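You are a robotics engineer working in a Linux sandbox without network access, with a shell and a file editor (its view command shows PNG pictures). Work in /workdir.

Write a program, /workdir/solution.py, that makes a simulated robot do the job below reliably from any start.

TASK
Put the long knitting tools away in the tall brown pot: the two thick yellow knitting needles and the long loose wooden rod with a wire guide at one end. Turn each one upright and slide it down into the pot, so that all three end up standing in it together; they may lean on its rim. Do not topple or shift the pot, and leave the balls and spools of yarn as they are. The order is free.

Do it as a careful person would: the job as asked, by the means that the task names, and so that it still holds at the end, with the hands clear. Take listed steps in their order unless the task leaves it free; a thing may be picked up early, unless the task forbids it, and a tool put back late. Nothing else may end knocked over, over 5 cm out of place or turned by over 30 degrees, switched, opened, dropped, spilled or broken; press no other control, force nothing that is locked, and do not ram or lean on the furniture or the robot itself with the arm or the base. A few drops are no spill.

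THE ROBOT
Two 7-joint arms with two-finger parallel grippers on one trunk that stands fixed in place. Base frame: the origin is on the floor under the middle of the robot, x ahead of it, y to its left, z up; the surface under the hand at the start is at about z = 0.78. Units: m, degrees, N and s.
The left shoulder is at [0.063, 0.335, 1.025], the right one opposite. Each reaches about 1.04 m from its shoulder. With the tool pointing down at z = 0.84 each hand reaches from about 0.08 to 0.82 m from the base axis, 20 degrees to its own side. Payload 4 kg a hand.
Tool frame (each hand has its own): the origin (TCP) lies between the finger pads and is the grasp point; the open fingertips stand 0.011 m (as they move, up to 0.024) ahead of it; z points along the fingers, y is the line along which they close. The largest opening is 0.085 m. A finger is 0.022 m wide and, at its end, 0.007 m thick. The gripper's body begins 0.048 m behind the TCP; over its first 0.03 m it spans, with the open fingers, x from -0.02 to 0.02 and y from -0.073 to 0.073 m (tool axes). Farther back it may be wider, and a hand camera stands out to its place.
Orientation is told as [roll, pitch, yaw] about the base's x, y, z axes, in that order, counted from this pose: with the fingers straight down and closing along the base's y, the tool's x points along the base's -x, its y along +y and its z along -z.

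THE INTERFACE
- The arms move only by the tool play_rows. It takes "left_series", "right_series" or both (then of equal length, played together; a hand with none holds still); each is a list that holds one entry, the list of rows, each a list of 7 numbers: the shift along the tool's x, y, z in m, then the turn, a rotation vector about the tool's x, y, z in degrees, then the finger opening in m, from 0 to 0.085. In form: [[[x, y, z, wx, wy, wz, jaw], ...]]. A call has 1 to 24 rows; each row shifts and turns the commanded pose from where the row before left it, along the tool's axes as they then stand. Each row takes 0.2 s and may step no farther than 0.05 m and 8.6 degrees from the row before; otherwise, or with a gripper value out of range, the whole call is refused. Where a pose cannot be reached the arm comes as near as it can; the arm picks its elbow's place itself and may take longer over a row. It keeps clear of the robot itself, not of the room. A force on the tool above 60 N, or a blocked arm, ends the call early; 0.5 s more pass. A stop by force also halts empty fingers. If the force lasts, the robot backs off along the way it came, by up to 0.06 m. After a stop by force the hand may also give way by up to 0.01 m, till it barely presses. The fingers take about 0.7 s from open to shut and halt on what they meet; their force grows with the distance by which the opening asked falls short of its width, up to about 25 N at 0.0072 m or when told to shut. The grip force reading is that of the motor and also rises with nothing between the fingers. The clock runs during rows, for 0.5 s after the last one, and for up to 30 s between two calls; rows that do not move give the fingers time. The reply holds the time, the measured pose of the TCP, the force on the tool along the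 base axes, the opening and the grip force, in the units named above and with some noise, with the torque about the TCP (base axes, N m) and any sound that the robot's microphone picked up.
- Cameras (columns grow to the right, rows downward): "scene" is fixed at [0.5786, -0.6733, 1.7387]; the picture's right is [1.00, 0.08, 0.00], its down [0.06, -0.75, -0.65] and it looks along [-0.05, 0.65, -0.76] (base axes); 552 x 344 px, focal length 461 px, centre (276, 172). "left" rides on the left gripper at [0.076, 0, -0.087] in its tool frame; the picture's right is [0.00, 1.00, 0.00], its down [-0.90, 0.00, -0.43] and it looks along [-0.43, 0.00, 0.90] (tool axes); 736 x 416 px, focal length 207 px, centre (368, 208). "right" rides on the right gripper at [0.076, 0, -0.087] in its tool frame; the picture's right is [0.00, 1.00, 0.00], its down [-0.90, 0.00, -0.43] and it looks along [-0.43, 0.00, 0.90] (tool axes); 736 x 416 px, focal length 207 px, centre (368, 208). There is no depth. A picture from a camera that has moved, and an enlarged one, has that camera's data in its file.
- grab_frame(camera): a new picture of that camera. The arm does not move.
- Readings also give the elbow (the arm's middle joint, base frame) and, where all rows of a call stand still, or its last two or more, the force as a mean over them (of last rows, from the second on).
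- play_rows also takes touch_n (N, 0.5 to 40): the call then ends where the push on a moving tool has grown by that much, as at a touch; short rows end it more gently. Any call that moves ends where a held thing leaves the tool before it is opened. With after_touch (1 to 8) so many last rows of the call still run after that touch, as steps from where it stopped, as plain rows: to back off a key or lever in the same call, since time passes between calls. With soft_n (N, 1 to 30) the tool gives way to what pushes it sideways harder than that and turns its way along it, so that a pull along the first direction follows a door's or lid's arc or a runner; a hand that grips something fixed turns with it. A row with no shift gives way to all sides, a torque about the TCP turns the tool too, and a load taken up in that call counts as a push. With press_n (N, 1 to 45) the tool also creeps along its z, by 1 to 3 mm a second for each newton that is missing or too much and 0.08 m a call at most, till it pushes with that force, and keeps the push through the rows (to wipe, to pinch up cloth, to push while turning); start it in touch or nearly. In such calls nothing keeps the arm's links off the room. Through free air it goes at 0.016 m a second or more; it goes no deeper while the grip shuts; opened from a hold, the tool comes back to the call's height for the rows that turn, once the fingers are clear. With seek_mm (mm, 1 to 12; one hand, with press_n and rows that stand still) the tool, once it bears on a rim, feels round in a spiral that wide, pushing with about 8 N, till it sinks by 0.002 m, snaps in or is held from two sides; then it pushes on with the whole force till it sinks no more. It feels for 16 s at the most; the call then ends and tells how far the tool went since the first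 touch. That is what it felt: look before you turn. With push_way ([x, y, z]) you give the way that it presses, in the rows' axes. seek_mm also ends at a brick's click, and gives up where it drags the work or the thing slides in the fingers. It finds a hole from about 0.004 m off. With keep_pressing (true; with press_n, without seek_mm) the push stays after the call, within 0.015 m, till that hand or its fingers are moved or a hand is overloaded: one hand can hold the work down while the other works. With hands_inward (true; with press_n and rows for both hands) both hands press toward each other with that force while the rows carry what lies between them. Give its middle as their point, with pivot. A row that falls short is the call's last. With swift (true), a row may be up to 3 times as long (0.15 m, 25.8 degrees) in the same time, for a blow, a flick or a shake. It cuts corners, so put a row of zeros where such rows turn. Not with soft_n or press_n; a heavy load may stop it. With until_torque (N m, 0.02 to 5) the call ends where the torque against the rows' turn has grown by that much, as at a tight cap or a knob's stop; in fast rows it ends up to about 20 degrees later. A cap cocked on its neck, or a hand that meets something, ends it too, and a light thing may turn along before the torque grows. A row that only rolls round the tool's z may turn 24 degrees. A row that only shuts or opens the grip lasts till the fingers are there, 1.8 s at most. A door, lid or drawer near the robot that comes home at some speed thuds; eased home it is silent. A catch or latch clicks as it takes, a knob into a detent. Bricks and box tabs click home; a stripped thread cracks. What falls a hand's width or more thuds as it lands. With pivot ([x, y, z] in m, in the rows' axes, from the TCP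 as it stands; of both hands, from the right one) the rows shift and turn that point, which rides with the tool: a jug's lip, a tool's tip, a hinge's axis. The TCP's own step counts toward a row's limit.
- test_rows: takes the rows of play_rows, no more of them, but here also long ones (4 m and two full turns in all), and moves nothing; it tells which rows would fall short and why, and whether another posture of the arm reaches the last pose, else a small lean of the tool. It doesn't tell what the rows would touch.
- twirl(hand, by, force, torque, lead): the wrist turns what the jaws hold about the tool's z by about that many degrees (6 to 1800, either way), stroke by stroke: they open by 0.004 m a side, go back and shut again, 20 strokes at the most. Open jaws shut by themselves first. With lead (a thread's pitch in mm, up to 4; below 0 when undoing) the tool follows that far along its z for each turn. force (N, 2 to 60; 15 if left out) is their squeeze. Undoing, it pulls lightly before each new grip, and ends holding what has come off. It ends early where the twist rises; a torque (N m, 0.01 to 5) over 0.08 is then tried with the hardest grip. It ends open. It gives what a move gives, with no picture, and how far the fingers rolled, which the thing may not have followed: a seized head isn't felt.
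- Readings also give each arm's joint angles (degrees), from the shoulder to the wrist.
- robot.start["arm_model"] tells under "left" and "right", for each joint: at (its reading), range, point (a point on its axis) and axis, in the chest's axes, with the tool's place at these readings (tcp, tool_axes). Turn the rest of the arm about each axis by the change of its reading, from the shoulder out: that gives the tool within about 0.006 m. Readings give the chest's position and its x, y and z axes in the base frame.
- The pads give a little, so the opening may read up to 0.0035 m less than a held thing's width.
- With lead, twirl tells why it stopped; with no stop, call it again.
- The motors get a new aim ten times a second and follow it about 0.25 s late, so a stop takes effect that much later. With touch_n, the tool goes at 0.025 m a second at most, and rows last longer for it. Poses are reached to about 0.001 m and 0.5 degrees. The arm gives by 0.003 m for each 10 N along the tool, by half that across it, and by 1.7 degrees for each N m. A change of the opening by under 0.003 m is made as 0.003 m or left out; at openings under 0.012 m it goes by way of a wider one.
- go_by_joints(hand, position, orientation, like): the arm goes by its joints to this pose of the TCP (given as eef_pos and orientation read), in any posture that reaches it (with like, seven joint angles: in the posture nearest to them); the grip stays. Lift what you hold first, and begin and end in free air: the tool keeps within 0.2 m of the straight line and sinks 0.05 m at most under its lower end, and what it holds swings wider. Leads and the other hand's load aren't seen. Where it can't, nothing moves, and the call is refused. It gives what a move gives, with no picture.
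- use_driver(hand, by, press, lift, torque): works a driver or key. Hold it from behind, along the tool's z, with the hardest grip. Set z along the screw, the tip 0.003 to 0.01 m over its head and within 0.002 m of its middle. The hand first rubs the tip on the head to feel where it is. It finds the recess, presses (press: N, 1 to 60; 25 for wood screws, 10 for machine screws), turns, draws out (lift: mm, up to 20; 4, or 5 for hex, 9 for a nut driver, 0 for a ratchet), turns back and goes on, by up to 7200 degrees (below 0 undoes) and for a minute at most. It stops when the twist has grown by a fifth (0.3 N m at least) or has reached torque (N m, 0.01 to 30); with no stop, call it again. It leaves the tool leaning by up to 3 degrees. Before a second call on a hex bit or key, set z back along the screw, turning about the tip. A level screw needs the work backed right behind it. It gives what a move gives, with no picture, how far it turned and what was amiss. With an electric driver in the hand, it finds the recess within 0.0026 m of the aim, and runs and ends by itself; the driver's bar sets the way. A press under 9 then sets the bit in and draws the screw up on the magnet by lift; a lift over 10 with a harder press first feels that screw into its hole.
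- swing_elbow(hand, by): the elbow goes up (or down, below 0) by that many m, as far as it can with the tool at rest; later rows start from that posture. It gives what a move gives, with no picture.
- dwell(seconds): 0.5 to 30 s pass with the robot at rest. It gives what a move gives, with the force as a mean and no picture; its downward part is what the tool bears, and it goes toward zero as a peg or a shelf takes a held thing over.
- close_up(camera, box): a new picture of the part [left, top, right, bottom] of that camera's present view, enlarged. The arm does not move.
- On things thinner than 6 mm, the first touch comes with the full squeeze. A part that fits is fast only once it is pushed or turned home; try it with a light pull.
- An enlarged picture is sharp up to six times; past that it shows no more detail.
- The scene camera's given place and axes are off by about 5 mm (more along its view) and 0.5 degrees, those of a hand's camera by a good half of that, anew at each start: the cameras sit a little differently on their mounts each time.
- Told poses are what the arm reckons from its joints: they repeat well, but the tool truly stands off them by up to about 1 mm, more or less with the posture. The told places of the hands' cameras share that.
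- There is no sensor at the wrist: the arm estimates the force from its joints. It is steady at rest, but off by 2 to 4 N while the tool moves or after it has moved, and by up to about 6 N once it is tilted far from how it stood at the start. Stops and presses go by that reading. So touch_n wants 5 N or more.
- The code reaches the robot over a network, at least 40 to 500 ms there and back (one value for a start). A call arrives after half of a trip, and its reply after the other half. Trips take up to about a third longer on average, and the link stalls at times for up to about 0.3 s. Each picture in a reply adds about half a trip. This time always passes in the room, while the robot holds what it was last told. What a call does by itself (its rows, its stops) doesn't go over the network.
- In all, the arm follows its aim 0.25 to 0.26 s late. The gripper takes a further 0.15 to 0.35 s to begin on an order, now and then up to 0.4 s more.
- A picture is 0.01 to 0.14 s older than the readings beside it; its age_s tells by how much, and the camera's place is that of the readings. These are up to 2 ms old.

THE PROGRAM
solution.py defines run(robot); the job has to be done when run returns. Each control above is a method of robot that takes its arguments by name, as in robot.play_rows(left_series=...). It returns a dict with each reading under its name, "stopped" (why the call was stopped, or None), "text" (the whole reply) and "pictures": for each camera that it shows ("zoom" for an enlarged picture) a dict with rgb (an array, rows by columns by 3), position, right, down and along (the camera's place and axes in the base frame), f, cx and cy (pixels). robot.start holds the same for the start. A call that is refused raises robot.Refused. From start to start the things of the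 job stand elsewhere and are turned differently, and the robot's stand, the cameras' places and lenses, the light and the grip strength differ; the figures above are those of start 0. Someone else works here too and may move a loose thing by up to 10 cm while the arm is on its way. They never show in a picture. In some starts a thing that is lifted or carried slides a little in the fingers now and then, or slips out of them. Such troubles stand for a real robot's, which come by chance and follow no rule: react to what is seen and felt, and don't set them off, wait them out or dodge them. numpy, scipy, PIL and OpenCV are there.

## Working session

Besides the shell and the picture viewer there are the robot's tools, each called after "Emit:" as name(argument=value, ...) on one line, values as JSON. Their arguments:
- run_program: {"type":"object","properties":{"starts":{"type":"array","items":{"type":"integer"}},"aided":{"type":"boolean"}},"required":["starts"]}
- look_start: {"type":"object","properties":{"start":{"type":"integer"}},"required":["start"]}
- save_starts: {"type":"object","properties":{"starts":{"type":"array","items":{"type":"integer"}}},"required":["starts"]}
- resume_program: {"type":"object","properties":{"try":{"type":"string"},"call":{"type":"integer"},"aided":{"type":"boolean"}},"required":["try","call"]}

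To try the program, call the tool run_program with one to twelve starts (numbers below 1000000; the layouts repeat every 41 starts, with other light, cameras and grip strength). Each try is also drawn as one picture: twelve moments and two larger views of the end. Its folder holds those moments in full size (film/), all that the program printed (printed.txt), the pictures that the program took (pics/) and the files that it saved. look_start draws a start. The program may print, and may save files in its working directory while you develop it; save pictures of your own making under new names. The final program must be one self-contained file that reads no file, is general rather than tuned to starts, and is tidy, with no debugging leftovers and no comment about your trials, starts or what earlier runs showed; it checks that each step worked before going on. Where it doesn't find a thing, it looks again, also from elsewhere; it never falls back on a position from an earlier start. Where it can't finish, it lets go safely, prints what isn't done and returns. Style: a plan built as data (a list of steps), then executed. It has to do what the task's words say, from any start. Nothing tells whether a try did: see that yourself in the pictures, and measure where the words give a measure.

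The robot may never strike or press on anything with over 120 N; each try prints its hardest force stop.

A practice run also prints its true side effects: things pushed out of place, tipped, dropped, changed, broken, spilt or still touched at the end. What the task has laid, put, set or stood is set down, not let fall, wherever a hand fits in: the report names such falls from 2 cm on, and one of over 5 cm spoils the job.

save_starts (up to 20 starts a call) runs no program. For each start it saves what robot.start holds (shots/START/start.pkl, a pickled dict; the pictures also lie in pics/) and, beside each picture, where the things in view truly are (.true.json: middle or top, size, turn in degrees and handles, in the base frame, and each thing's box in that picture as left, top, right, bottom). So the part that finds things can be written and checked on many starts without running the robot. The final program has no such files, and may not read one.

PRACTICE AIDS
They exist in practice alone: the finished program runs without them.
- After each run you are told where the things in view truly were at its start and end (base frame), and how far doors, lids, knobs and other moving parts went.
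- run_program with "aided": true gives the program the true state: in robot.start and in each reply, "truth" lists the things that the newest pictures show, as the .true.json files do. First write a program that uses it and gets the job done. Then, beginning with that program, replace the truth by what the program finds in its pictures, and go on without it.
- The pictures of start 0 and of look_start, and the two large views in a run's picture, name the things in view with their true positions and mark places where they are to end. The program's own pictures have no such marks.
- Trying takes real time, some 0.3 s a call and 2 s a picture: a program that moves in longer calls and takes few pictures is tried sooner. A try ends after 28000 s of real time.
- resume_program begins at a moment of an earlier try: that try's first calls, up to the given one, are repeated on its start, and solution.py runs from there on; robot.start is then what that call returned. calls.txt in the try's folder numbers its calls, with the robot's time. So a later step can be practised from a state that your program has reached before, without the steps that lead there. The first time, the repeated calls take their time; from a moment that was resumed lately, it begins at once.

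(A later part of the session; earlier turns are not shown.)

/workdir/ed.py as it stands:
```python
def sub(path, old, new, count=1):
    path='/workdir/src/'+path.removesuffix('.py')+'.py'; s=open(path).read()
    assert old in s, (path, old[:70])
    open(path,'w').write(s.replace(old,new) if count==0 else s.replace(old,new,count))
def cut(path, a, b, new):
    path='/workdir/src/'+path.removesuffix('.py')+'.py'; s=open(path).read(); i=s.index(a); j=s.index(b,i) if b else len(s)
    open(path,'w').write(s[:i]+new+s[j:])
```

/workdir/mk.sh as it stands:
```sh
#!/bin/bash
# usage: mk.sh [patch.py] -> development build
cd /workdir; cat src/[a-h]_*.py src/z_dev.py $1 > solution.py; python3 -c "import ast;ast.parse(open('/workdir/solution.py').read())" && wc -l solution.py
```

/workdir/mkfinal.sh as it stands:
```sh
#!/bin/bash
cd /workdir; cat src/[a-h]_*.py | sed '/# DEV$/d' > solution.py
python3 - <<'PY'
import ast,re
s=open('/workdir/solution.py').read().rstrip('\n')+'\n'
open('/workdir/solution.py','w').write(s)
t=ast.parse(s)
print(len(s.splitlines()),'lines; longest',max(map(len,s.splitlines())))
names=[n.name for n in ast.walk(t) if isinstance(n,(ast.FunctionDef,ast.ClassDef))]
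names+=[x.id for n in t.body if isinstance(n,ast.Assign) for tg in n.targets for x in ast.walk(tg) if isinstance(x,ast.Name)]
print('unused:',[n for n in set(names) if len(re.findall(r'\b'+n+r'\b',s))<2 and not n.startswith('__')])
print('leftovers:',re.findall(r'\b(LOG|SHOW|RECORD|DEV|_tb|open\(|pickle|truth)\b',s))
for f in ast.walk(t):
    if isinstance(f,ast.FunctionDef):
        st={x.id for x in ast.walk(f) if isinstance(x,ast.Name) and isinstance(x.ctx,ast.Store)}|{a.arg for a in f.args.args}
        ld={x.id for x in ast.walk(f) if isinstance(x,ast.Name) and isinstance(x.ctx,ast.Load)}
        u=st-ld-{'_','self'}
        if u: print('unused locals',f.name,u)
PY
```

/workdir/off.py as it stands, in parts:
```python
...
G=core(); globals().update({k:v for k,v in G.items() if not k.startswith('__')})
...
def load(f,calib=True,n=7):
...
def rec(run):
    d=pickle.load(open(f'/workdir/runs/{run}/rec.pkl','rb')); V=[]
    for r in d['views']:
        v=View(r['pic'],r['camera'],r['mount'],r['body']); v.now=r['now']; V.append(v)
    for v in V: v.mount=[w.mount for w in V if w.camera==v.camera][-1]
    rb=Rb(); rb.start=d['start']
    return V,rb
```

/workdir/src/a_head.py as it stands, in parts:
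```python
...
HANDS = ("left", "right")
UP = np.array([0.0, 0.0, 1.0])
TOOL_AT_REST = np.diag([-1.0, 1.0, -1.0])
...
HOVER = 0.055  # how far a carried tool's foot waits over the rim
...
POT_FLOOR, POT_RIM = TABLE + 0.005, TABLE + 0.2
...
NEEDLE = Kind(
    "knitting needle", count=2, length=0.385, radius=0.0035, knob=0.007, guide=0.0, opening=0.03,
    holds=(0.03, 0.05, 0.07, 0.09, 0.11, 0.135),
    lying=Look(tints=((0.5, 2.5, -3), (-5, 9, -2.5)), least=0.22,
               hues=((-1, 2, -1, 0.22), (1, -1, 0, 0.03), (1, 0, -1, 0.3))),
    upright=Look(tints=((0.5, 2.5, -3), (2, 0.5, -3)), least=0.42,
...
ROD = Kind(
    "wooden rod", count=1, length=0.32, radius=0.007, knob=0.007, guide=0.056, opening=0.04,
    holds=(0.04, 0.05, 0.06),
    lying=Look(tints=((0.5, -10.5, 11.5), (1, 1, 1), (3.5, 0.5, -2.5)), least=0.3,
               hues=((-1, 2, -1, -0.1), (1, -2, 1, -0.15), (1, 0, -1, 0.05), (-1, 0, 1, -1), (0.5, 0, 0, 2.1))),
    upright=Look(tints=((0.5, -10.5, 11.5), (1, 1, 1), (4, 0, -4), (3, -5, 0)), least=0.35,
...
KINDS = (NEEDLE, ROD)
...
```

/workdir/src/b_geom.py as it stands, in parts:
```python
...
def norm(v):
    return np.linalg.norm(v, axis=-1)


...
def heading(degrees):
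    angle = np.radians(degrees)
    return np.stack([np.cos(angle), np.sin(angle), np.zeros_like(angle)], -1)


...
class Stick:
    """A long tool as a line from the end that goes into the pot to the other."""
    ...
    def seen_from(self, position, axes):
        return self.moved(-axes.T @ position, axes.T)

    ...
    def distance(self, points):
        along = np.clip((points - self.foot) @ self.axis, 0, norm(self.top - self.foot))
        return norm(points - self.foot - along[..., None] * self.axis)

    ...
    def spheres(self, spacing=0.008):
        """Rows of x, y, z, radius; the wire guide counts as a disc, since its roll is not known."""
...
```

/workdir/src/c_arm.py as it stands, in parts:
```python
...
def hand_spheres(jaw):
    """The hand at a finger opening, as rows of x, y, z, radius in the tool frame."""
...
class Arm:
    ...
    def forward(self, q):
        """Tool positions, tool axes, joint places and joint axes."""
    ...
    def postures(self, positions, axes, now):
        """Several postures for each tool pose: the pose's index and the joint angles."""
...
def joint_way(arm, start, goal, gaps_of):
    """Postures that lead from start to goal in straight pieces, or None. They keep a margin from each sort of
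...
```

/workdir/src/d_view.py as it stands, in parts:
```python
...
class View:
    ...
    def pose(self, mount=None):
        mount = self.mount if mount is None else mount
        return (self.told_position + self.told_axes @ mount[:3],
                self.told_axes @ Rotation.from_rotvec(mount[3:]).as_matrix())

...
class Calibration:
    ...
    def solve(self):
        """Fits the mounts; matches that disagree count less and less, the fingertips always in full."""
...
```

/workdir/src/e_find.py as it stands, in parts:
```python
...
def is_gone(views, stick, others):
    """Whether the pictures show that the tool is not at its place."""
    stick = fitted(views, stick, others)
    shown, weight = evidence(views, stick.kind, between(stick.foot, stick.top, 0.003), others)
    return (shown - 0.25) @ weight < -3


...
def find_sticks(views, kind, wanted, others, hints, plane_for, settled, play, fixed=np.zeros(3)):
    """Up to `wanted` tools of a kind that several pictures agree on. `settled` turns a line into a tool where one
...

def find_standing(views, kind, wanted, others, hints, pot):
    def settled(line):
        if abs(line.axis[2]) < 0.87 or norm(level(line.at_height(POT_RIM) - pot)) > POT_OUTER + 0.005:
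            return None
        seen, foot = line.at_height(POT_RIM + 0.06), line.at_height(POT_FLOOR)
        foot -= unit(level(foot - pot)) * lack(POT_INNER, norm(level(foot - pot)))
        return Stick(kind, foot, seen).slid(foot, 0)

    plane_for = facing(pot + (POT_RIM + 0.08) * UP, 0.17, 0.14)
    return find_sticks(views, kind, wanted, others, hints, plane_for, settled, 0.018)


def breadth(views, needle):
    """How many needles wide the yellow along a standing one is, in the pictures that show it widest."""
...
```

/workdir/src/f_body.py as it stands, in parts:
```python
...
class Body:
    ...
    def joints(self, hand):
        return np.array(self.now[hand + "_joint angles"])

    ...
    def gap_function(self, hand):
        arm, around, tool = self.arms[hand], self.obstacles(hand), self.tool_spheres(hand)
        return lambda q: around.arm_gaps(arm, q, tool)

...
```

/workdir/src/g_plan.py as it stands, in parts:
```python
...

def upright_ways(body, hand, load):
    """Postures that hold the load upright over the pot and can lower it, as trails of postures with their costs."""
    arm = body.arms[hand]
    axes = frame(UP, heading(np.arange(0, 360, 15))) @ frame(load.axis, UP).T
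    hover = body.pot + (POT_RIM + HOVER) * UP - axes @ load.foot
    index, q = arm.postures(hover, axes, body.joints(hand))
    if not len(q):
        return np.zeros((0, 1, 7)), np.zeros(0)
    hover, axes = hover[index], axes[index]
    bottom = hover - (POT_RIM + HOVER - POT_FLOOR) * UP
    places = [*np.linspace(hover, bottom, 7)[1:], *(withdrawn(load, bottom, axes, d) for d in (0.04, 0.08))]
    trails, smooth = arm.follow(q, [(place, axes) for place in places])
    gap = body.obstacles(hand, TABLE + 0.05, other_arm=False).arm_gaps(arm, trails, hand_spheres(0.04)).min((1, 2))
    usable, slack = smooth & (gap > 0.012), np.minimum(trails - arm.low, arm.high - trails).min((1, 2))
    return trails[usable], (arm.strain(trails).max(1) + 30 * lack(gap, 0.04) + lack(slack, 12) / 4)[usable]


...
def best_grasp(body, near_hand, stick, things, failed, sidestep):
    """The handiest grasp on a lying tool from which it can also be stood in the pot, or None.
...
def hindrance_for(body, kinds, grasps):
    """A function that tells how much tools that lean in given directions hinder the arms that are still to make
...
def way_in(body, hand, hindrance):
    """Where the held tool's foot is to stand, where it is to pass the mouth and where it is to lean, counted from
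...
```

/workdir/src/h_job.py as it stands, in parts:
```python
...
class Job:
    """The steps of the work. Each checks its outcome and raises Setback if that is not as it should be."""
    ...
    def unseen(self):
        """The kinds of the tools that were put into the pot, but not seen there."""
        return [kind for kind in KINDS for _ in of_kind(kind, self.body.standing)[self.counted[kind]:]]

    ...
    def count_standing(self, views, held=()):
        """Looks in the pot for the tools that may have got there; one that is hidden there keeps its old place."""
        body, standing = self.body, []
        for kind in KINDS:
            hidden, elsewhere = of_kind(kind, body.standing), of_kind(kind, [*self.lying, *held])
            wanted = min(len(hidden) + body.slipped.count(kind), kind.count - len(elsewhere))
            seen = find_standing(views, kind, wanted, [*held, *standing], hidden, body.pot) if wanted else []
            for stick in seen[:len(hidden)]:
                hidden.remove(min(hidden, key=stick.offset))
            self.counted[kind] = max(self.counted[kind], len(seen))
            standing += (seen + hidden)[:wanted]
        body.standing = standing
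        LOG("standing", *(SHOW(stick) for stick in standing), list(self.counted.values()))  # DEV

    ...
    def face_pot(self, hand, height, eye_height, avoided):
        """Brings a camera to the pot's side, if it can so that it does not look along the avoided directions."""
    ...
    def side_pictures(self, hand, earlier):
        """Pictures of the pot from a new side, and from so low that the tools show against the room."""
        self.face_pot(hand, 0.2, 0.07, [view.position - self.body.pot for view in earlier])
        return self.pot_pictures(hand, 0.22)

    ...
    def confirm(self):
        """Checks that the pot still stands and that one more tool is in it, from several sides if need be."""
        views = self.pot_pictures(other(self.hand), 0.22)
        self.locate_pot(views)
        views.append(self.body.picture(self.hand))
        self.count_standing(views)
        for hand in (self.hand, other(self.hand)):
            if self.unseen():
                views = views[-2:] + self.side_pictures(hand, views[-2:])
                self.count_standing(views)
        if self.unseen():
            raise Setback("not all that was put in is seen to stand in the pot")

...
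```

```bash
cd /workdir && python3 - <<'E'
from ed import *
sub('e_find','''    return find_sticks(views, kind, wanted, others, hints, plane_for, settled, 0.018)
''','''    found = find_sticks(views, kind, wanted, others, hints, plane_for, settled, 0.018)
    side_by_side = kind is NEEDLE and len(found) == 1 < wanted and breadth(views, found[0]) > 1.3
    return found + [replace(found[0])] if side_by_side else found
''')
sub('e_find','''def find_standing(views, kind, wanted, others, hints, pot):
''','''def find_standing(views, kind, wanted, others, hints, pot):
    """Tools that stand in the pot. Two needles that touch all along show as one broad one."""
''')
sub('h_job','''        """Looks in the pot for the tools that may have got there; one that is hidden there keeps its old place."""
''','''        """Looks in the pot for the tools that may have got there. One that is not seen keeps its old place; if that
        shows empty, it is taken to be hidden by its fellow."""
''')
sub('h_job','''                hidden.remove(min(hidden, key=stick.offset))
''','''                hidden.remove(min(hidden, key=stick.offset))
            hidden = [replace(seen[0]) if seen and is_gone(views, stick, seen) else stick for stick in hidden]
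''')
sub('h_job','''            if self.unseen():
                views = views[-2:] + self.side_pictures(hand, views[-2:])
                self.count_standing(views)
''','''            if self.unseen():
                with contextlib.suppress(Setback):
                    views = views[-2:] + self.side_pictures(hand, views[-2:])
                    self.count_standing(views)
''')
sub('g_plan','def upright_ways(','''def hover_spot(body):
    """Where a carried tool's foot waits: over the pot, as near its middle as the standing tools allow."""
    aside = np.vstack([radius * heading(np.arange(0, 360, 30)) for radius in (0, 0.015, 0.03)])
    spots = body.pot + (POT_RIM + HOVER) * UP + aside
    lines = np.linspace(spots, spots + 0.2 * UP, 20)
    room = np.min([np.full(len(spots), 0.04), *(stick.distance(lines).min(0) for stick in body.standing)], 0)
    return spots[np.argmax(room - 0.3 * norm(aside))]


def upright_ways(''')
sub('g_plan','hover = body.pot + (POT_RIM + HOVER) * UP - axes @ load.foot','hover = hover_spot(body) - axes @ load.foot')
E
cat > t79.py <<'E'
import off,time
from off import *
off.G['SHOW']=lambda s:(np.round(s.foot,3),np.round(s.top,3))
S=lambda k,f,t:Stick(k,np.array(f),np.array(t))
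V,rb=rec('026_start349')
job=Job(rb); body=job.body; body.pot=np.array([0.4394,-0.1601,0])
ghosts=[S(NEEDLE,[0.419,-0.155,0.8],[0.529,-0.183,1.166]),S(NEEDLE,[0.431,-0.136,0.787],[0.468,-0.165,1.17])]
for v in V: v.pot=body.pot
for name,vs in (('confirm',V[28:32]),('survey',V[32:39])):
    body.standing=list(ghosts); job.counted=dict.fromkeys(KINDS,0); job.count_standing(vs)
    print(name,list(job.counted.values()),[off.G['SHOW'](s) for s in body.standing], 'ghost gone',is_gone(vs,ghosts[1],body.standing[:1]))
twins=list(body.standing)
rod=S(ROD,[0.478,0.144,0.789],[0.186,0.01,0.787])
for name,st in (('twins',twins),('upright needle',ghosts)):
    body.standing=st; body.now=dict(V[41].now); body.load={h:None for h in HANDS}
    g=best_grasp(body,None,rod,[],[],0.0)
    if g is None: print(name,'no grasp'); continue
    hand=g.hand; arm=body.arms[hand]
    q=arm.solve(g.position+0.2*UP,g.axes,g.postures[0])[0][0]
    body.now[hand+'_joint angles']=q; body.now[hand+'_width']=0.013; body.load[hand]=g.stick.seen_from(g.position,g.axes)
    tr,c=upright_ways(body,hand,body.load[hand]); tr=tr[np.argsort(c+norm(tr[:,0]-q)/400)]
    gf=body.gap_function(hand)
    print(name,hand,g.style,'hover',hover_spot(body)-body.pot,len(tr),[joint_way(arm,q,t[0],gf) is not None for t in tr[:4]],gf(tr[:1,0]))
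    p,a,_,_=arm.forward(tr[0,0]); body.now[hand+'_joint angles']=tr[0,0]; body.now[hand+'_eef_pos']=p[0]; body.now[hand+'_orientation']=Rotation.from_matrix(a[0]@TOOL_AT_REST).as_euler('xyz',degrees=True)
    print('  way in',way_in(body,hand,hindrance_for(body,[],[])))
E
python3 t79.py; ./mkfinal.sh && ./mk.sh
```

```text
confirm [2, 0] [(array([ 0.417, -0.132,  0.802]), array([ 0.535, -0.183,  1.164])), (array([ 0.417, -0.132,  0.802]), array([ 0.535, -0.183,  1.164]))] ghost gone True
survey [2, 0] [(array([ 0.409, -0.141,  0.799]), array([ 0.542, -0.182,  1.157])), (array([ 0.394, -0.164,  0.774]), array([ 0.535, -0.164,  1.132]))] ghost gone True
twins left (0, -1, 0.04) hover [0.    0.    1.035] 16 [True, True, True, True] [[0.077 0.08  0.043 0.222 0.33 ]]
  way in (array([ 0.018, -0.018,  0.785]), array([-0.002, -0.022,  0.98 ]), array([-0.014, -0.023,  0.98 ]))
upright needle left (0, -1, 0.04) hover [-0.026  0.015  1.035] 7 [True, True, True, True] [[0.077 0.08  0.032 0.219 0.329]]
  way in (array([-0.018, -0.018,  0.785]), array([-0.022,  0.006,  0.98 ]), array([-0.004,  0.015,  0.98 ]))
1823 lines; longest 120
unused: []
leftovers: []
1876 solution.py<sys>:0: UserWarning: Gimbal lock detected. Setting third angle to zero since it is not possible to uniquely determine all angles.
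```

Emit:
run_program(starts=[349,142,369,371,373,376,377,380,383,386,393,397])

```text
start 349: the program ran to its end; ended at 362 s after 195 calls; force stops 0; side effects: none; picture: runs/027_start349/film.png
truly, at the start (base frame, m): thick knitting needle middle [0.864, 0.018, 0.862], turned 137.0 degrees; needle pot middle [0.44, -0.16, 0.88], turned -90.0 degrees; thick knitting needle middle [0.837, -0.003, 0.844], turned -48.0 degrees; thread-guide mast middle [0.326, 0.084, 0.785], turned -65.0 degrees; ball of ladder ribbon middle [0.613, 0.104, 0.833], turned 75.0 degrees
truly, at the end (base frame, m): thick knitting needle middle [0.473, -0.172, 0.979], turned -112.0 degrees; needle pot middle [0.44, -0.16, 0.88], turned -90.0 degrees; thick knitting needle middle [0.422, -0.189, 0.976], turned 59.0 degrees; thread-guide mast middle [0.416, -0.151, 0.936], turned 6.0 degrees
truly, parts that move: kitchen scale tare button slides from 0 (shut) to 2 (open) mm: -0 at the start, -0 to -0 on the way, -0 at the end; lever of the button press turns from 0 (shut) to 62 (open) degrees: -0 at the start, -0 to -0 on the way, -0 at the end
All three tools stand in the pot.

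start 142: the program ran to its end; ended at 360 s after 197 calls; force stops 0; side effects: none; picture: runs/027_start142/film.png
truly, at the start (base frame, m): thick knitting needle middle [0.964, 0.068, 0.862], turned 137.0 degrees; needle pot middle [0.54, -0.11, 0.88], turned -90.0 degrees; thick knitting needle middle [0.937, 0.047, 0.844], turned -48.0 degrees; thread-guide mast middle [0.426, 0.134, 0.785], turned -65.0 degrees
truly, at the end (base frame, m): thick knitting needle middle [0.573, -0.123, 0.978], turned -112.0 degrees; needle pot middle [0.54, -0.11, 0.88], turned -90.0 degrees; thick knitting needle middle [0.54, -0.145, 0.975], turned 88.0 degrees; thread-guide mast middle [0.517, -0.105, 0.94], turned 73.0 degrees
truly, parts that move: kitchen scale tare button slides from 0 (shut) to 2 (open) mm: -0 at the start, -0 to -0 on the way, -0 at the end; lever of the button press turns from 0 (shut) to 62 (open) degrees: -0 at the start, -0 to -0 on the way, -0 at the end
All three tools stand in the pot.

start 369: the program ran to its end; ended at 397 s after 194 calls; force stops 0; side effects: none; picture: runs/027_start369/film.png
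truly, at the start (base frame, m): thick knitting needle middle [0.864, 0.018, 0.862], turned 137.0 degrees; needle pot middle [0.44, -0.16, 0.88], turned -90.0 degrees; thick knitting needle middle [0.837, -0.003, 0.844], turned -48.0 degrees; thread-guide mast middle [0.326, 0.084, 0.785], turned -65.0 degrees; ball of ladder ribbon middle [0.613, 0.104, 0.833], turned 75.0 degrees
truly, at the end (base frame, m): thick knitting needle middle [0.473, -0.173, 0.978], turned -111.0 degrees; needle pot middle [0.44, -0.16, 0.88], turned -90.0 degrees; thick knitting needle middle [0.417, -0.187, 0.979], turned 67.0 degrees; thread-guide mast middle [0.412, -0.153, 0.938], turned 7.0 degrees
truly, parts that move: kitchen scale tare button slides from 0 (shut) to 2 (open) mm: -0 at the start, -0 to -0 on the way, -0 at the end; lever of the button press turns from 0 (shut) to 62 (open) degrees: -0 at the start, -0 to -0 on the way, -0 at the end
All three tools stand in the pot.

start 371: the program ran to its end; ended at 364 s after 195 calls; force stops 0; side effects: none; picture: runs/027_start371/film.png
truly, at the start (base frame, m): thick knitting needle middle [0.864, 0.018, 0.862], turned 137.0 degrees; needle pot middle [0.44, -0.16, 0.88], turned -90.0 degrees; thick knitting needle middle [0.837, -0.003, 0.844], turned -48.0 degrees; thread-guide mast middle [0.326, 0.084, 0.785], turned -65.0 degrees; ball of ladder ribbon middle [0.613, 0.104, 0.833], turned 75.0 degrees
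truly, at the end (base frame, m): thick knitting needle middle [0.475, -0.169, 0.979], turned -111.0 degrees; needle pot middle [0.44, -0.16, 0.88], turned -90.0 degrees; thick knitting needle middle [0.419, -0.187, 0.976], turned 61.0 degrees; thread-guide mast middle [0.416, -0.15, 0.936], turned 0.0 degrees
truly, parts that move: kitchen scale tare button slides from 0 (shut) to 2 (open) mm: -0 at the start, -0 to -0 on the way, -0 at the end; lever of the button press turns from 0 (shut) to 62 (open) degrees: -0 at the start, -0 to -0 on the way, -0 at the end
All three tools stand in the pot.

start 373: the program ran to its end; ended at 382 s after 193 calls; force stops 0; side effects: none; picture: runs/027_start373/film.png
truly, at the start (base frame, m): thick knitting needle middle [0.864, 0.018, 0.862], turned 137.0 degrees; needle pot middle [0.44, -0.16, 0.88], turned -90.0 degrees; thick knitting needle middle [0.837, -0.003, 0.844], turned -48.0 degrees; thread-guide mast middle [0.326, 0.084, 0.785], turned -65.0 degrees
truly, at the end (base frame, m): thick knitting needle middle [0.472, -0.174, 0.979], turned -112.0 degrees; needle pot middle [0.44, -0.16, 0.88], turned -90.0 degrees; thick knitting needle middle [0.446, -0.193, 0.975], turned 61.0 degrees; thread-guide mast middle [0.414, -0.156, 0.936], turned 4.0 degrees
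truly, parts that move: kitchen scale tare button slides from 0 (shut) to 2 (open) mm: -0 at the start, -0 to -0 on the way, -0 at the end; lever of the button press turns from 0 (shut) to 62 (open) degrees: -0 at the start, -0 to -0 on the way, -0 at the end
All three tools stand in the pot.

start 376: the program ran to its end; ended at 343 s after 195 calls; force stops 0; side effects: none; picture: runs/027_start376/film.png
truly, at the start (base frame, m): thick knitting needle middle [0.864, 0.018, 0.862], turned 137.0 degrees; needle pot middle [0.44, -0.16, 0.88], turned -90.0 degrees; thick knitting needle middle [0.837, -0.003, 0.844], turned -48.0 degrees; thread-guide mast middle [0.326, 0.084, 0.785], turned -65.0 degrees; ball of ladder ribbon middle [0.613, 0.104, 0.833], turned 75.0 degrees
truly, at the end (base frame, m): thick knitting needle middle [0.474, -0.171, 0.979], turned -112.0 degrees; needle pot middle [0.44, -0.16, 0.88], turned -90.0 degrees; thick knitting needle middle [0.44, -0.195, 0.977], turned 66.0 degrees; thread-guide mast middle [0.411, -0.152, 0.939], turned 9.0 degrees; lever of the button press middle [0.543, 0.732, 1.087], turned to -0.0 degrees (shut 0.0, open 62.0)
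truly, parts that move: kitchen scale tare button slides from 0 (shut) to 2 (open) mm: -0 at the start, -0 to -0 on the way, -0 at the end; lever of the button press turns from 0 (shut) to 62 (open) degrees: -0 at the start, -0 to -0 on the way, -0 at the end
All three tools stand in the pot.

start 377: the program ran to its end; ended at 425 s after 196 calls; force stops 0; side effects: none; picture: runs/027_start377/film.png
truly, at the start (base frame, m): thick knitting needle middle [0.864, 0.018, 0.862], turned 137.0 degrees; needle pot middle [0.44, -0.16, 0.88], turned -90.0 degrees; thick knitting needle middle [0.837, -0.003, 0.844], turned -48.0 degrees; thread-guide mast middle [0.326, 0.084, 0.785], turned -65.0 degrees; ball of ladder ribbon middle [0.613, 0.104, 0.833], turned 75.0 degrees
truly, at the end (base frame, m): thick knitting needle middle [0.475, -0.165, 0.978], turned -116.0 degrees; needle pot middle [0.44, -0.16, 0.88], turned -90.0 degrees; thick knitting needle middle [0.406, -0.167, 0.976], turned 63.0 degrees; thread-guide mast middle [0.428, -0.143, 0.937], turned 2.0 degrees
truly, parts that move: kitchen scale tare button slides from 0 (shut) to 2 (open) mm: -0 at the start, -0 to -0 on the way, -0 at the end; lever of the button press turns from 0 (shut) to 62 (open) degrees: -0 at the start, -0 to -0 on the way, -0 at the end
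Looking again: the right arm did not arrive (it took another posture).
All three tools stand in the pot.

start 380: the program ran to its end; ended at 375 s after 200 calls; force stops 0; side effects: none; picture: runs/027_start380/film.png
truly, at the start (base frame, m): thick knitting needle middle [0.964, 0.118, 0.862], turned 137.0 degrees; needle pot middle [0.54, -0.06, 0.88], turned -90.0 degrees; thick knitting needle middle [0.937, 0.097, 0.844], turned -48.0 degrees; thread-guide mast middle [0.426, 0.184, 0.785], turned -65.0 degrees
truly, at the end (base frame, m): thick knitting needle middle [0.564, -0.034, 0.979], turned -111.0 degrees; needle pot middle [0.54, -0.06, 0.88], turned -90.0 degrees; thick knitting needle middle [0.561, -0.087, 0.978], turned 155.0 degrees; thread-guide mast middle [0.527, -0.084, 0.938], turned 102.0 degrees
truly, parts that move: kitchen scale tare button slides from 0 (shut) to 2 (open) mm: -0 at the start, -0 to -0 on the way, -0 at the end
All three tools stand in the pot.

start 383: the program ran to its end; ended at 400 s after 193 calls; force stops 0; side effects: none; picture: runs/027_start383/film.png
truly, at the start (base frame, m): thick knitting needle middle [0.914, 0.018, 0.862], turned 137.0 degrees; needle pot middle [0.49, -0.16, 0.88], turned -90.0 degrees; thick knitting needle middle [0.887, -0.003, 0.844], turned -48.0 degrees; thread-guide mast middle [0.376, 0.084, 0.785], turned -65.0 degrees
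truly, at the end (base frame, m): thick knitting needle middle [0.525, -0.156, 0.979], turned -129.0 degrees; needle pot middle [0.49, -0.16, 0.88], turned -90.0 degrees; thick knitting needle middle [0.474, -0.192, 0.977], turned 101.0 degrees; thread-guide mast middle [0.473, -0.151, 0.941], turned 68.0 degrees; lever of the button press middle [0.593, 0.732, 1.087], turned to -0.0 degrees (shut 0.0, open 62.0)
truly, parts that move: kitchen scale tare button slides from 0 (shut) to 2 (open) mm: -0 at the start, -0 to -0 on the way, -0 at the end; lever of the button press turns from 0 (shut) to 62 (open) degrees: -0 at the start, -0 to -0 on the way, -0 at the end
All three tools stand in the pot.

start 386: the program ran to its end; ended at 376 s after 227 calls; force stops 0; side effects: none; picture: runs/027_start386/film.png
truly, at the start (base frame, m): thick knitting needle middle [0.864, -0.032, 0.862], turned 137.0 degrees; needle pot middle [0.44, -0.21, 0.88], turned -90.0 degrees; thick knitting needle middle [0.837, -0.053, 0.844], turned -48.0 degrees; thread-guide mast middle [0.326, 0.034, 0.785], turned -65.0 degrees; ball of ladder ribbon middle [0.613, 0.054, 0.833], turned 75.0 degrees
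truly, at the end (base frame, m): thick knitting needle middle [0.475, -0.217, 0.978], turned -128.0 degrees; needle pot middle [0.44, -0.21, 0.88], turned -90.0 degrees; thick knitting needle middle [0.449, -0.242, 0.974], turned 32.0 degrees; thread-guide mast middle [0.421, -0.187, 0.944], turned 25.0 degrees; lever of the button press middle [0.543, 0.682, 1.087], turned to -0.0 degrees (shut 0.0, open 62.0); ram of the button press middle [0.6, 0.705, 0.961], slid to 0.0 (shut 0.0, open 0.048)
truly, parts that move: kitchen scale tare button slides from 0 (shut) to 2 (open) mm: -0 at the start, -0 to -0 on the way, -0 at the end; ram of the button press slides from 0 (shut) to 48 (open) mm: 0 at the start, 0 to 0 on the way, 0 at the end; lever of the button press turns from 0 (shut) to 62 (open) degrees: -0 at the start, -0 to -0 on the way, -0 at the end; row key of the counter slides from 0 (shut) to 2 (open) mm: -0 at the start, -0 to -0 on the way, -0 at the end
Setback: not all of the tools were found.
REFUSED left [ -9.0925  30.7397 -11.9844  78.0889 -52.7093  92.2602  22.1925] [  2.615   68.5793 -26.9687  57.0777 -64.2186  97.2203  27.185 ]
REFUSED left [ -3.2387  49.6595 -19.4765  67.5833 -58.4639  94.7403  24.6888] [  2.615   68.5793 -26.9687  57.0777 -64.2186  97.2203  27.185 ]
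All three tools stand in the pot.

start 393: the program ran to its end; ended at 378 s after 193 calls; force stops 0; side effects: none; picture: runs/027_start393/film.png
truly, at the start (base frame, m): thick knitting needle middle [0.864, 0.018, 0.862], turned 137.0 degrees; needle pot middle [0.44, -0.16, 0.88], turned -90.0 degrees; thick knitting needle middle [0.837, -0.003, 0.844], turned -48.0 degrees; thread-guide mast middle [0.326, 0.084, 0.785], turned -65.0 degrees; ball of ladder ribbon middle [0.613, 0.104, 0.833], turned 75.0 degrees
truly, at the end (base frame, m): thick knitting needle middle [0.472, -0.174, 0.979], turned -116.0 degrees; needle pot middle [0.44, -0.16, 0.88], turned -90.0 degrees; thick knitting needle middle [0.457, -0.172, 0.983], turned 67.0 degrees; thread-guide mast middle [0.413, -0.147, 0.941], turned 10.0 degrees; lever of the button press middle [0.543, 0.732, 1.087], turned to -0.0 degrees (shut 0.0, open 62.0)
truly, parts that move: kitchen scale tare button slides from 0 (shut) to 2 (open) mm: -0 at the start, -0 to -0 on the way, -0 at the end; lever of the button press turns from 0 (shut) to 62 (open) degrees: -0 at the start, -0 to -0 on the way, -0 at the end
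All three tools stand in the pot.

start 397: the program ran to its end; ended at 343 s after 192 calls; force stops 0; side effects: none; picture: runs/027_start397/film.png
truly, at the start (base frame, m): thick knitting needle middle [0.864, 0.068, 0.862], turned 137.0 degrees; needle pot middle [0.44, -0.11, 0.88], turned -90.0 degrees; thick knitting needle middle [0.837, 0.047, 0.844], turned -48.0 degrees; thread-guide mast middle [0.326, 0.134, 0.785], turned -65.0 degrees; ball of ladder ribbon middle [0.613, 0.154, 0.833], turned 75.0 degrees; spool of waxed cord middle [0.645, 0.256, 0.815], turned 153.0 degrees
truly, at the end (base frame, m): thick knitting needle middle [0.472, -0.122, 0.977], turned -105.0 degrees; needle pot middle [0.44, -0.11, 0.88], turned -90.0 degrees; thick knitting needle middle [0.476, -0.114, 0.981], turned 67.0 degrees; thread-guide mast middle [0.415, -0.096, 0.941], turned 11.0 degrees; lever of the button press middle [0.543, 0.782, 1.087], turned to -0.0 degrees (shut 0.0, open 62.0)
truly, parts that move: kitchen scale tare button slides from 0 (shut) to 2 (open) mm: -0 at the start, -0 to -0 on the way, -0 at the end; lever of the button press turns from 0 (shut) to 62 (open) degrees: -0 at the start, -0 to -0 on the way, -0 at the end
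All three tools stand in the pot.
```

```bash
cd /workdir; cp -r src src_bak8; grep -B4 -A6 "elbow miss" runs/027_start377/log.txt | cut -c1-250; echo ----; grep -v marks runs/027_start386/log.txt | head -22 | cut -c1-300; echo; grep -c "elbow miss" runs/02[3-7]_*/log.txt | grep -v ":0"; grep -h "elbow miss" runs/02[3-7]_*/log.txt | cut -c1-150
```

```text
[36 cpu 50] width 0.0127
[36 cpu 50] STEP lift 312.3
[36 cpu 50] STEP carry 316.9
[36 cpu 51] STEP watch 325.9
[36 cpu 52] elbow miss 0.4960682493844788 [-132.135     8.5417    6.2356    0.2524 -108.5196   30.3656  100.5488]
[36 cpu 52] SETBACK the right arm did not arrive (it took another posture)
[36 cpu 53] tight [ 0.0727 -0.0052  0.076   0.1507  0.2024] [0.0727 0.076  0.076  0.1173 0.3437]
[39 cpu 55] pot score 2.2169079201562063
[39 cpu 55] pot [ 0.442  -0.1604  0.    ]
[39 cpu 55] wooden rod guesses 23 excess [0.5]
[39 cpu 55] held <woo foot [ 0.441 -0.164  1.035] top [ 0.44  -0.159  1.355] h 92 el 89> [ 0.     -0.002   0.0004] [-0.      0.0014 -0.0007]
----
[2 cpu 0] pot score 2.23433782223304
[6 cpu 3] pot score 2.4135783334710617
[6 cpu 3] pot [ 0.4411 -0.21    0.    ]
[6 cpu 7] wooden rod guesses 148 excess [0.57 0.08 0.06 0.07]
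[6 cpu 7] wooden rod guesses 148 excess [0.57 0.05 0.07]
[6 cpu 10] knitting needle guesses 101 excess [0.45]
[6 cpu 10] lying <woo foot [0.473 0.091 0.785] top [ 0.182 -0.044  0.785] h -155 el -0> <kni foot [1.01  0.114 0.865] top [ 0.74  -0.159  0.855] h -135 el -2>
[6 cpu 10] SETBACK not all of the tools were found
[8 cpu 10] tight [0.073  0.076  0.076  0.1674 0.0176] [0.073  0.076  0.076  0.2219 0.1419]
[10 cpu 13] pot score 2.2226225143674303
[10 cpu 13] pot [ 0.4421 -0.2092  0.    ]
[10 cpu 15] wooden rod guesses 56 excess [0.56 0.16 0.19]
[13 cpu 15] standing [0, 0]
[13 cpu 17] knitting needle guesses 29 excess [0.4  0.02]
[13 cpu 17] lying <woo foot [0.475 0.091 0.786] top [ 0.184 -0.043  0.787] h -155 el 0> <kni foot [1.007 0.112 0.866] top [ 0.739 -0.163  0.852] h -134 el -2> <kni foot [0.998 0.056 0.894] top [ 0.692 -0.153  0.792] h -146 el -15>
[13 cpu 17] STEP choose 72.2
[13 cpu 20] grasp right (35, 1, 0.05)  down 0.8 own 0.39 total 0.63 [  6.4128  35.5424   9.9705  83.0351 -48.136   44.5373  76.447 ]
[13 cpu 20] STEP look_closely 72.2
[16 cpu 24] knitting needle guesses 25 excess [0.52 0.29]
[16 cpu 24] close <kni foot [ 0.737 -0.166  0.853] top [1.005 0.109 0.868] h 46 el 2> <kni foot [0.998 0.055 0.896] top [ 0.694 -0.152  0.785] h -146 el -17>
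[16 cpu 29] grasp right (35, 1, 0.03)  down 0.8 own 0.45 total 0.49 [  2.3449  33.564    6.1277  86.5851 -46.8459  43.0453  78.2373]
[16 cpu 29] STEP take 90.3

runs/027_start377/log.txt:1
[36 cpu 52] elbow miss 0.4960682493844788 [-132.135     8.5417    6.2356    0.2524 -108.5196   30.3656  100.5488]
```

```bash
cd /workdir && awk '{print}' runs/027_start377/calls.txt | grep -n "" | sed -n 150,172p | cut -c1-330; python3 - <<'E'
import pickle,numpy as np
d=pickle.load(open('runs/027_start377/rec.pkl','rb'))
print(d['start']['arm_model']['right']['range'])
for i in (35,36): print(i,[d['views'][i]['now'][h+'_joint angles'] for h in ('left','right')])
E
```

```text
150:150 316.9 s play_rows
151:151 320.6 s go_by_joints
152:152 323.9 s go_by_joints
153:153 325.9 s go_by_joints
154:154 334.5 s go_by_joints
155:155 339.5 s go_by_joints
156:156 342.2 s go_by_joints
157:157 344.9 s go_by_joints
158:158 346.3 s dwell
159:159 347.6 s play_rows
160:160 348.7 s play_rows
161:161 349.2 s close_up
162:162 350.9 s play_rows
163:163 352.0 s play_rows
164:164 352.4 s close_up
165:165 354.0 s play_rows
166:166 355.1 s play_rows
167:167 355.5 s close_up
168:168 358.6 s play_rows
169:169 359.0 s close_up
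170:170 360.4 s play_rows
171:171 363.6 s play_rows
172:172 364.1 s close_up
[[-175.0, 175.0], [-126.0, 126.0], [-175.0, 175.0], [2.0, 145.0], [-175.0, 175.0], [-117.0, 117.0], [-175.0, 175.0]]
35 [[60.6, 20.5, -1.0, 120.5, 0.9, 39.0, -86.5], [-4.7, -0.2, 7.2, 75.2, 0.2, 69.9, 41.6]]
36 [[32.4, 16.6, 12.1, 94.9, -101.2, 71.9, -67.7], [26.6, -56.3, 15.4, 125.5, -2.5, 50.1, 147.0]]
```

```bash
cd /workdir && ls runs/027_start377/; cat > t80.py <<'E'
import off,time,warnings
from off import *
off.G['SHOW']=lambda s:0
import re
S=lambda k,f,t:Stick(k,np.array(f),np.array(t))
V,rb=rec('027_start377')
L=[l for l in open('runs/027_start377/log.txt') if 'standing' in l][1]
nums=lambda s:np.array([float(x) for x in s.split()])
job=Job(rb); body=job.body; body.pot=np.array([0.441,-0.160,0])
body.standing=[Stick(NEEDLE,nums(a),nums(b)) for a,b in re.findall(r'foot \[([^\]]*)\] top \[([^\]]*)\]',L)]
body.now=dict(V[36].now)
for k in list(body.now):
    if k.startswith('right'): body.now[k]=V[35].now[k]
body.load['left']=S(ROD,[0.441,-0.164,1.035],[0.44,-0.159,1.355]).seen_from(*body.pose('left'))
tr,c=upright_ways(body,'left',body.load['left']); t=tr[np.argmin(norm(tr[:,0]-body.joints('left')))]
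body.reserved['left']=list(body.arms['left'].spheres(t,hand_spheres(0.04))+(0,0,0,0.02))
class Stop(Exception): pass
def piece(hand,a,b):
    (p,),(ax,),(pl,),_=body.arms[hand].forward(b); print(hand,a,'->',b,'tcp',p,'z',ax[:,2],'euler',Rotation.from_matrix(ax@TOOL_AT_REST).as_euler('xyz',degrees=True),'gaps',body.gap_function(hand)(b[None]))
body._piece=piece
rb.dwell=lambda **k:body.now
for looks in (3,4):
    job.looks=looks-1; job.face_pot('right',0.3,0.19,[np.cross(UP,body.pose('left')[1][:,1])]); print()
E
python3 t80.py
```

```text
calls.txt
film
film.png
log.txt
pics
printed.txt
rec.pkl
solution.pyTraceback (most recent call last):
  File "/workdir/t80.py", line 13, in <module>
    if k.startswith('right'): body.now[k]=V[35].now[k]
                                          ~~~~~~~~~^^^
KeyError: 'right_mean force'
```

```bash
cd /workdir && sed -i "s/if k.startswith('right'): body/if k.startswith('right') and k in V[35].now: body/" t80.py && python3 t80.py
```

```text
right [-4.7 -0.2  7.2 75.2  0.2 69.9 41.6] -> [ -8.815 -13.185   5.883  86.359  -8.912  69.938  -3.067] tcp [ 0.449 -0.389  1.282] z [ 0.618  0.009 -0.786] euler [-14.467  35.729 156.991] gaps [[0.077 0.071 0.08  0.224 0.133]]
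right [ -8.815 -13.185   5.883  86.359  -8.912  69.938  -3.067] -> [-12.93  -26.17    4.566  97.519 -18.024  69.976 -47.733] tcp [ 0.373 -0.34   1.278] z [ 0.675  0.124 -0.727] euler [-42.506   9.479 110.597] gaps [[0.077 0.07  0.08  0.215 0.15 ]]
right [-12.93  -26.17    4.566  97.519 -18.024  69.976 -47.733] -> [-17.044 -39.156   3.249 108.678 -27.136  70.013 -92.4  ] tcp [ 0.309 -0.285  1.261] z [ 0.728  0.221 -0.649] euler [-42.164 -28.939  78.757] gaps [[0.077 0.08  0.08  0.187 0.255]]
right [-17.044 -39.156   3.249 108.678 -27.136  70.013 -92.4  ] -> [ -21.159  -52.141    1.932  119.838  -36.248   70.051 -137.067] tcp [ 0.259 -0.23   1.23 ] z [ 0.775  0.299 -0.557] euler [  0.367 -56.142  20.627] gaps [[0.077 0.08  0.08  0.123 0.329]]

right [-4.7 -0.2  7.2 75.2  0.2 69.9 41.6] -> [ 17.049 -26.001   0.951  95.68   23.099 100.033  60.536] tcp [ 0.245 -0.401  1.23 ] z [ 0.251 -0.323 -0.913] euler [  20.661  -12.742 -111.779] gaps [[0.077 0.08  0.08  0.123 0.184]]
right [ 17.049 -26.001   0.951  95.68   23.099 100.033  60.536] -> [ 51.909 -27.183  -6.918 105.749  36.153  96.344  75.372] tcp [ 0.273 -0.309  1.22 ] z [ 0.56  -0.292 -0.775] euler [ 18.784 -35.048 -58.172] gaps [[0.077 0.08  0.079 0.13  0.302]]
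right [ 51.909 -27.183  -6.918 105.749  36.153  96.344  75.372] -> [ 86.769 -28.365 -14.786 115.818  49.207  92.655  90.209] tcp [ 0.248 -0.187  1.23 ] z [ 0.822  0.116 -0.557] euler [  0.143 -56.143   7.855] gaps [[0.077 0.08  0.08  0.118 0.256]]
```

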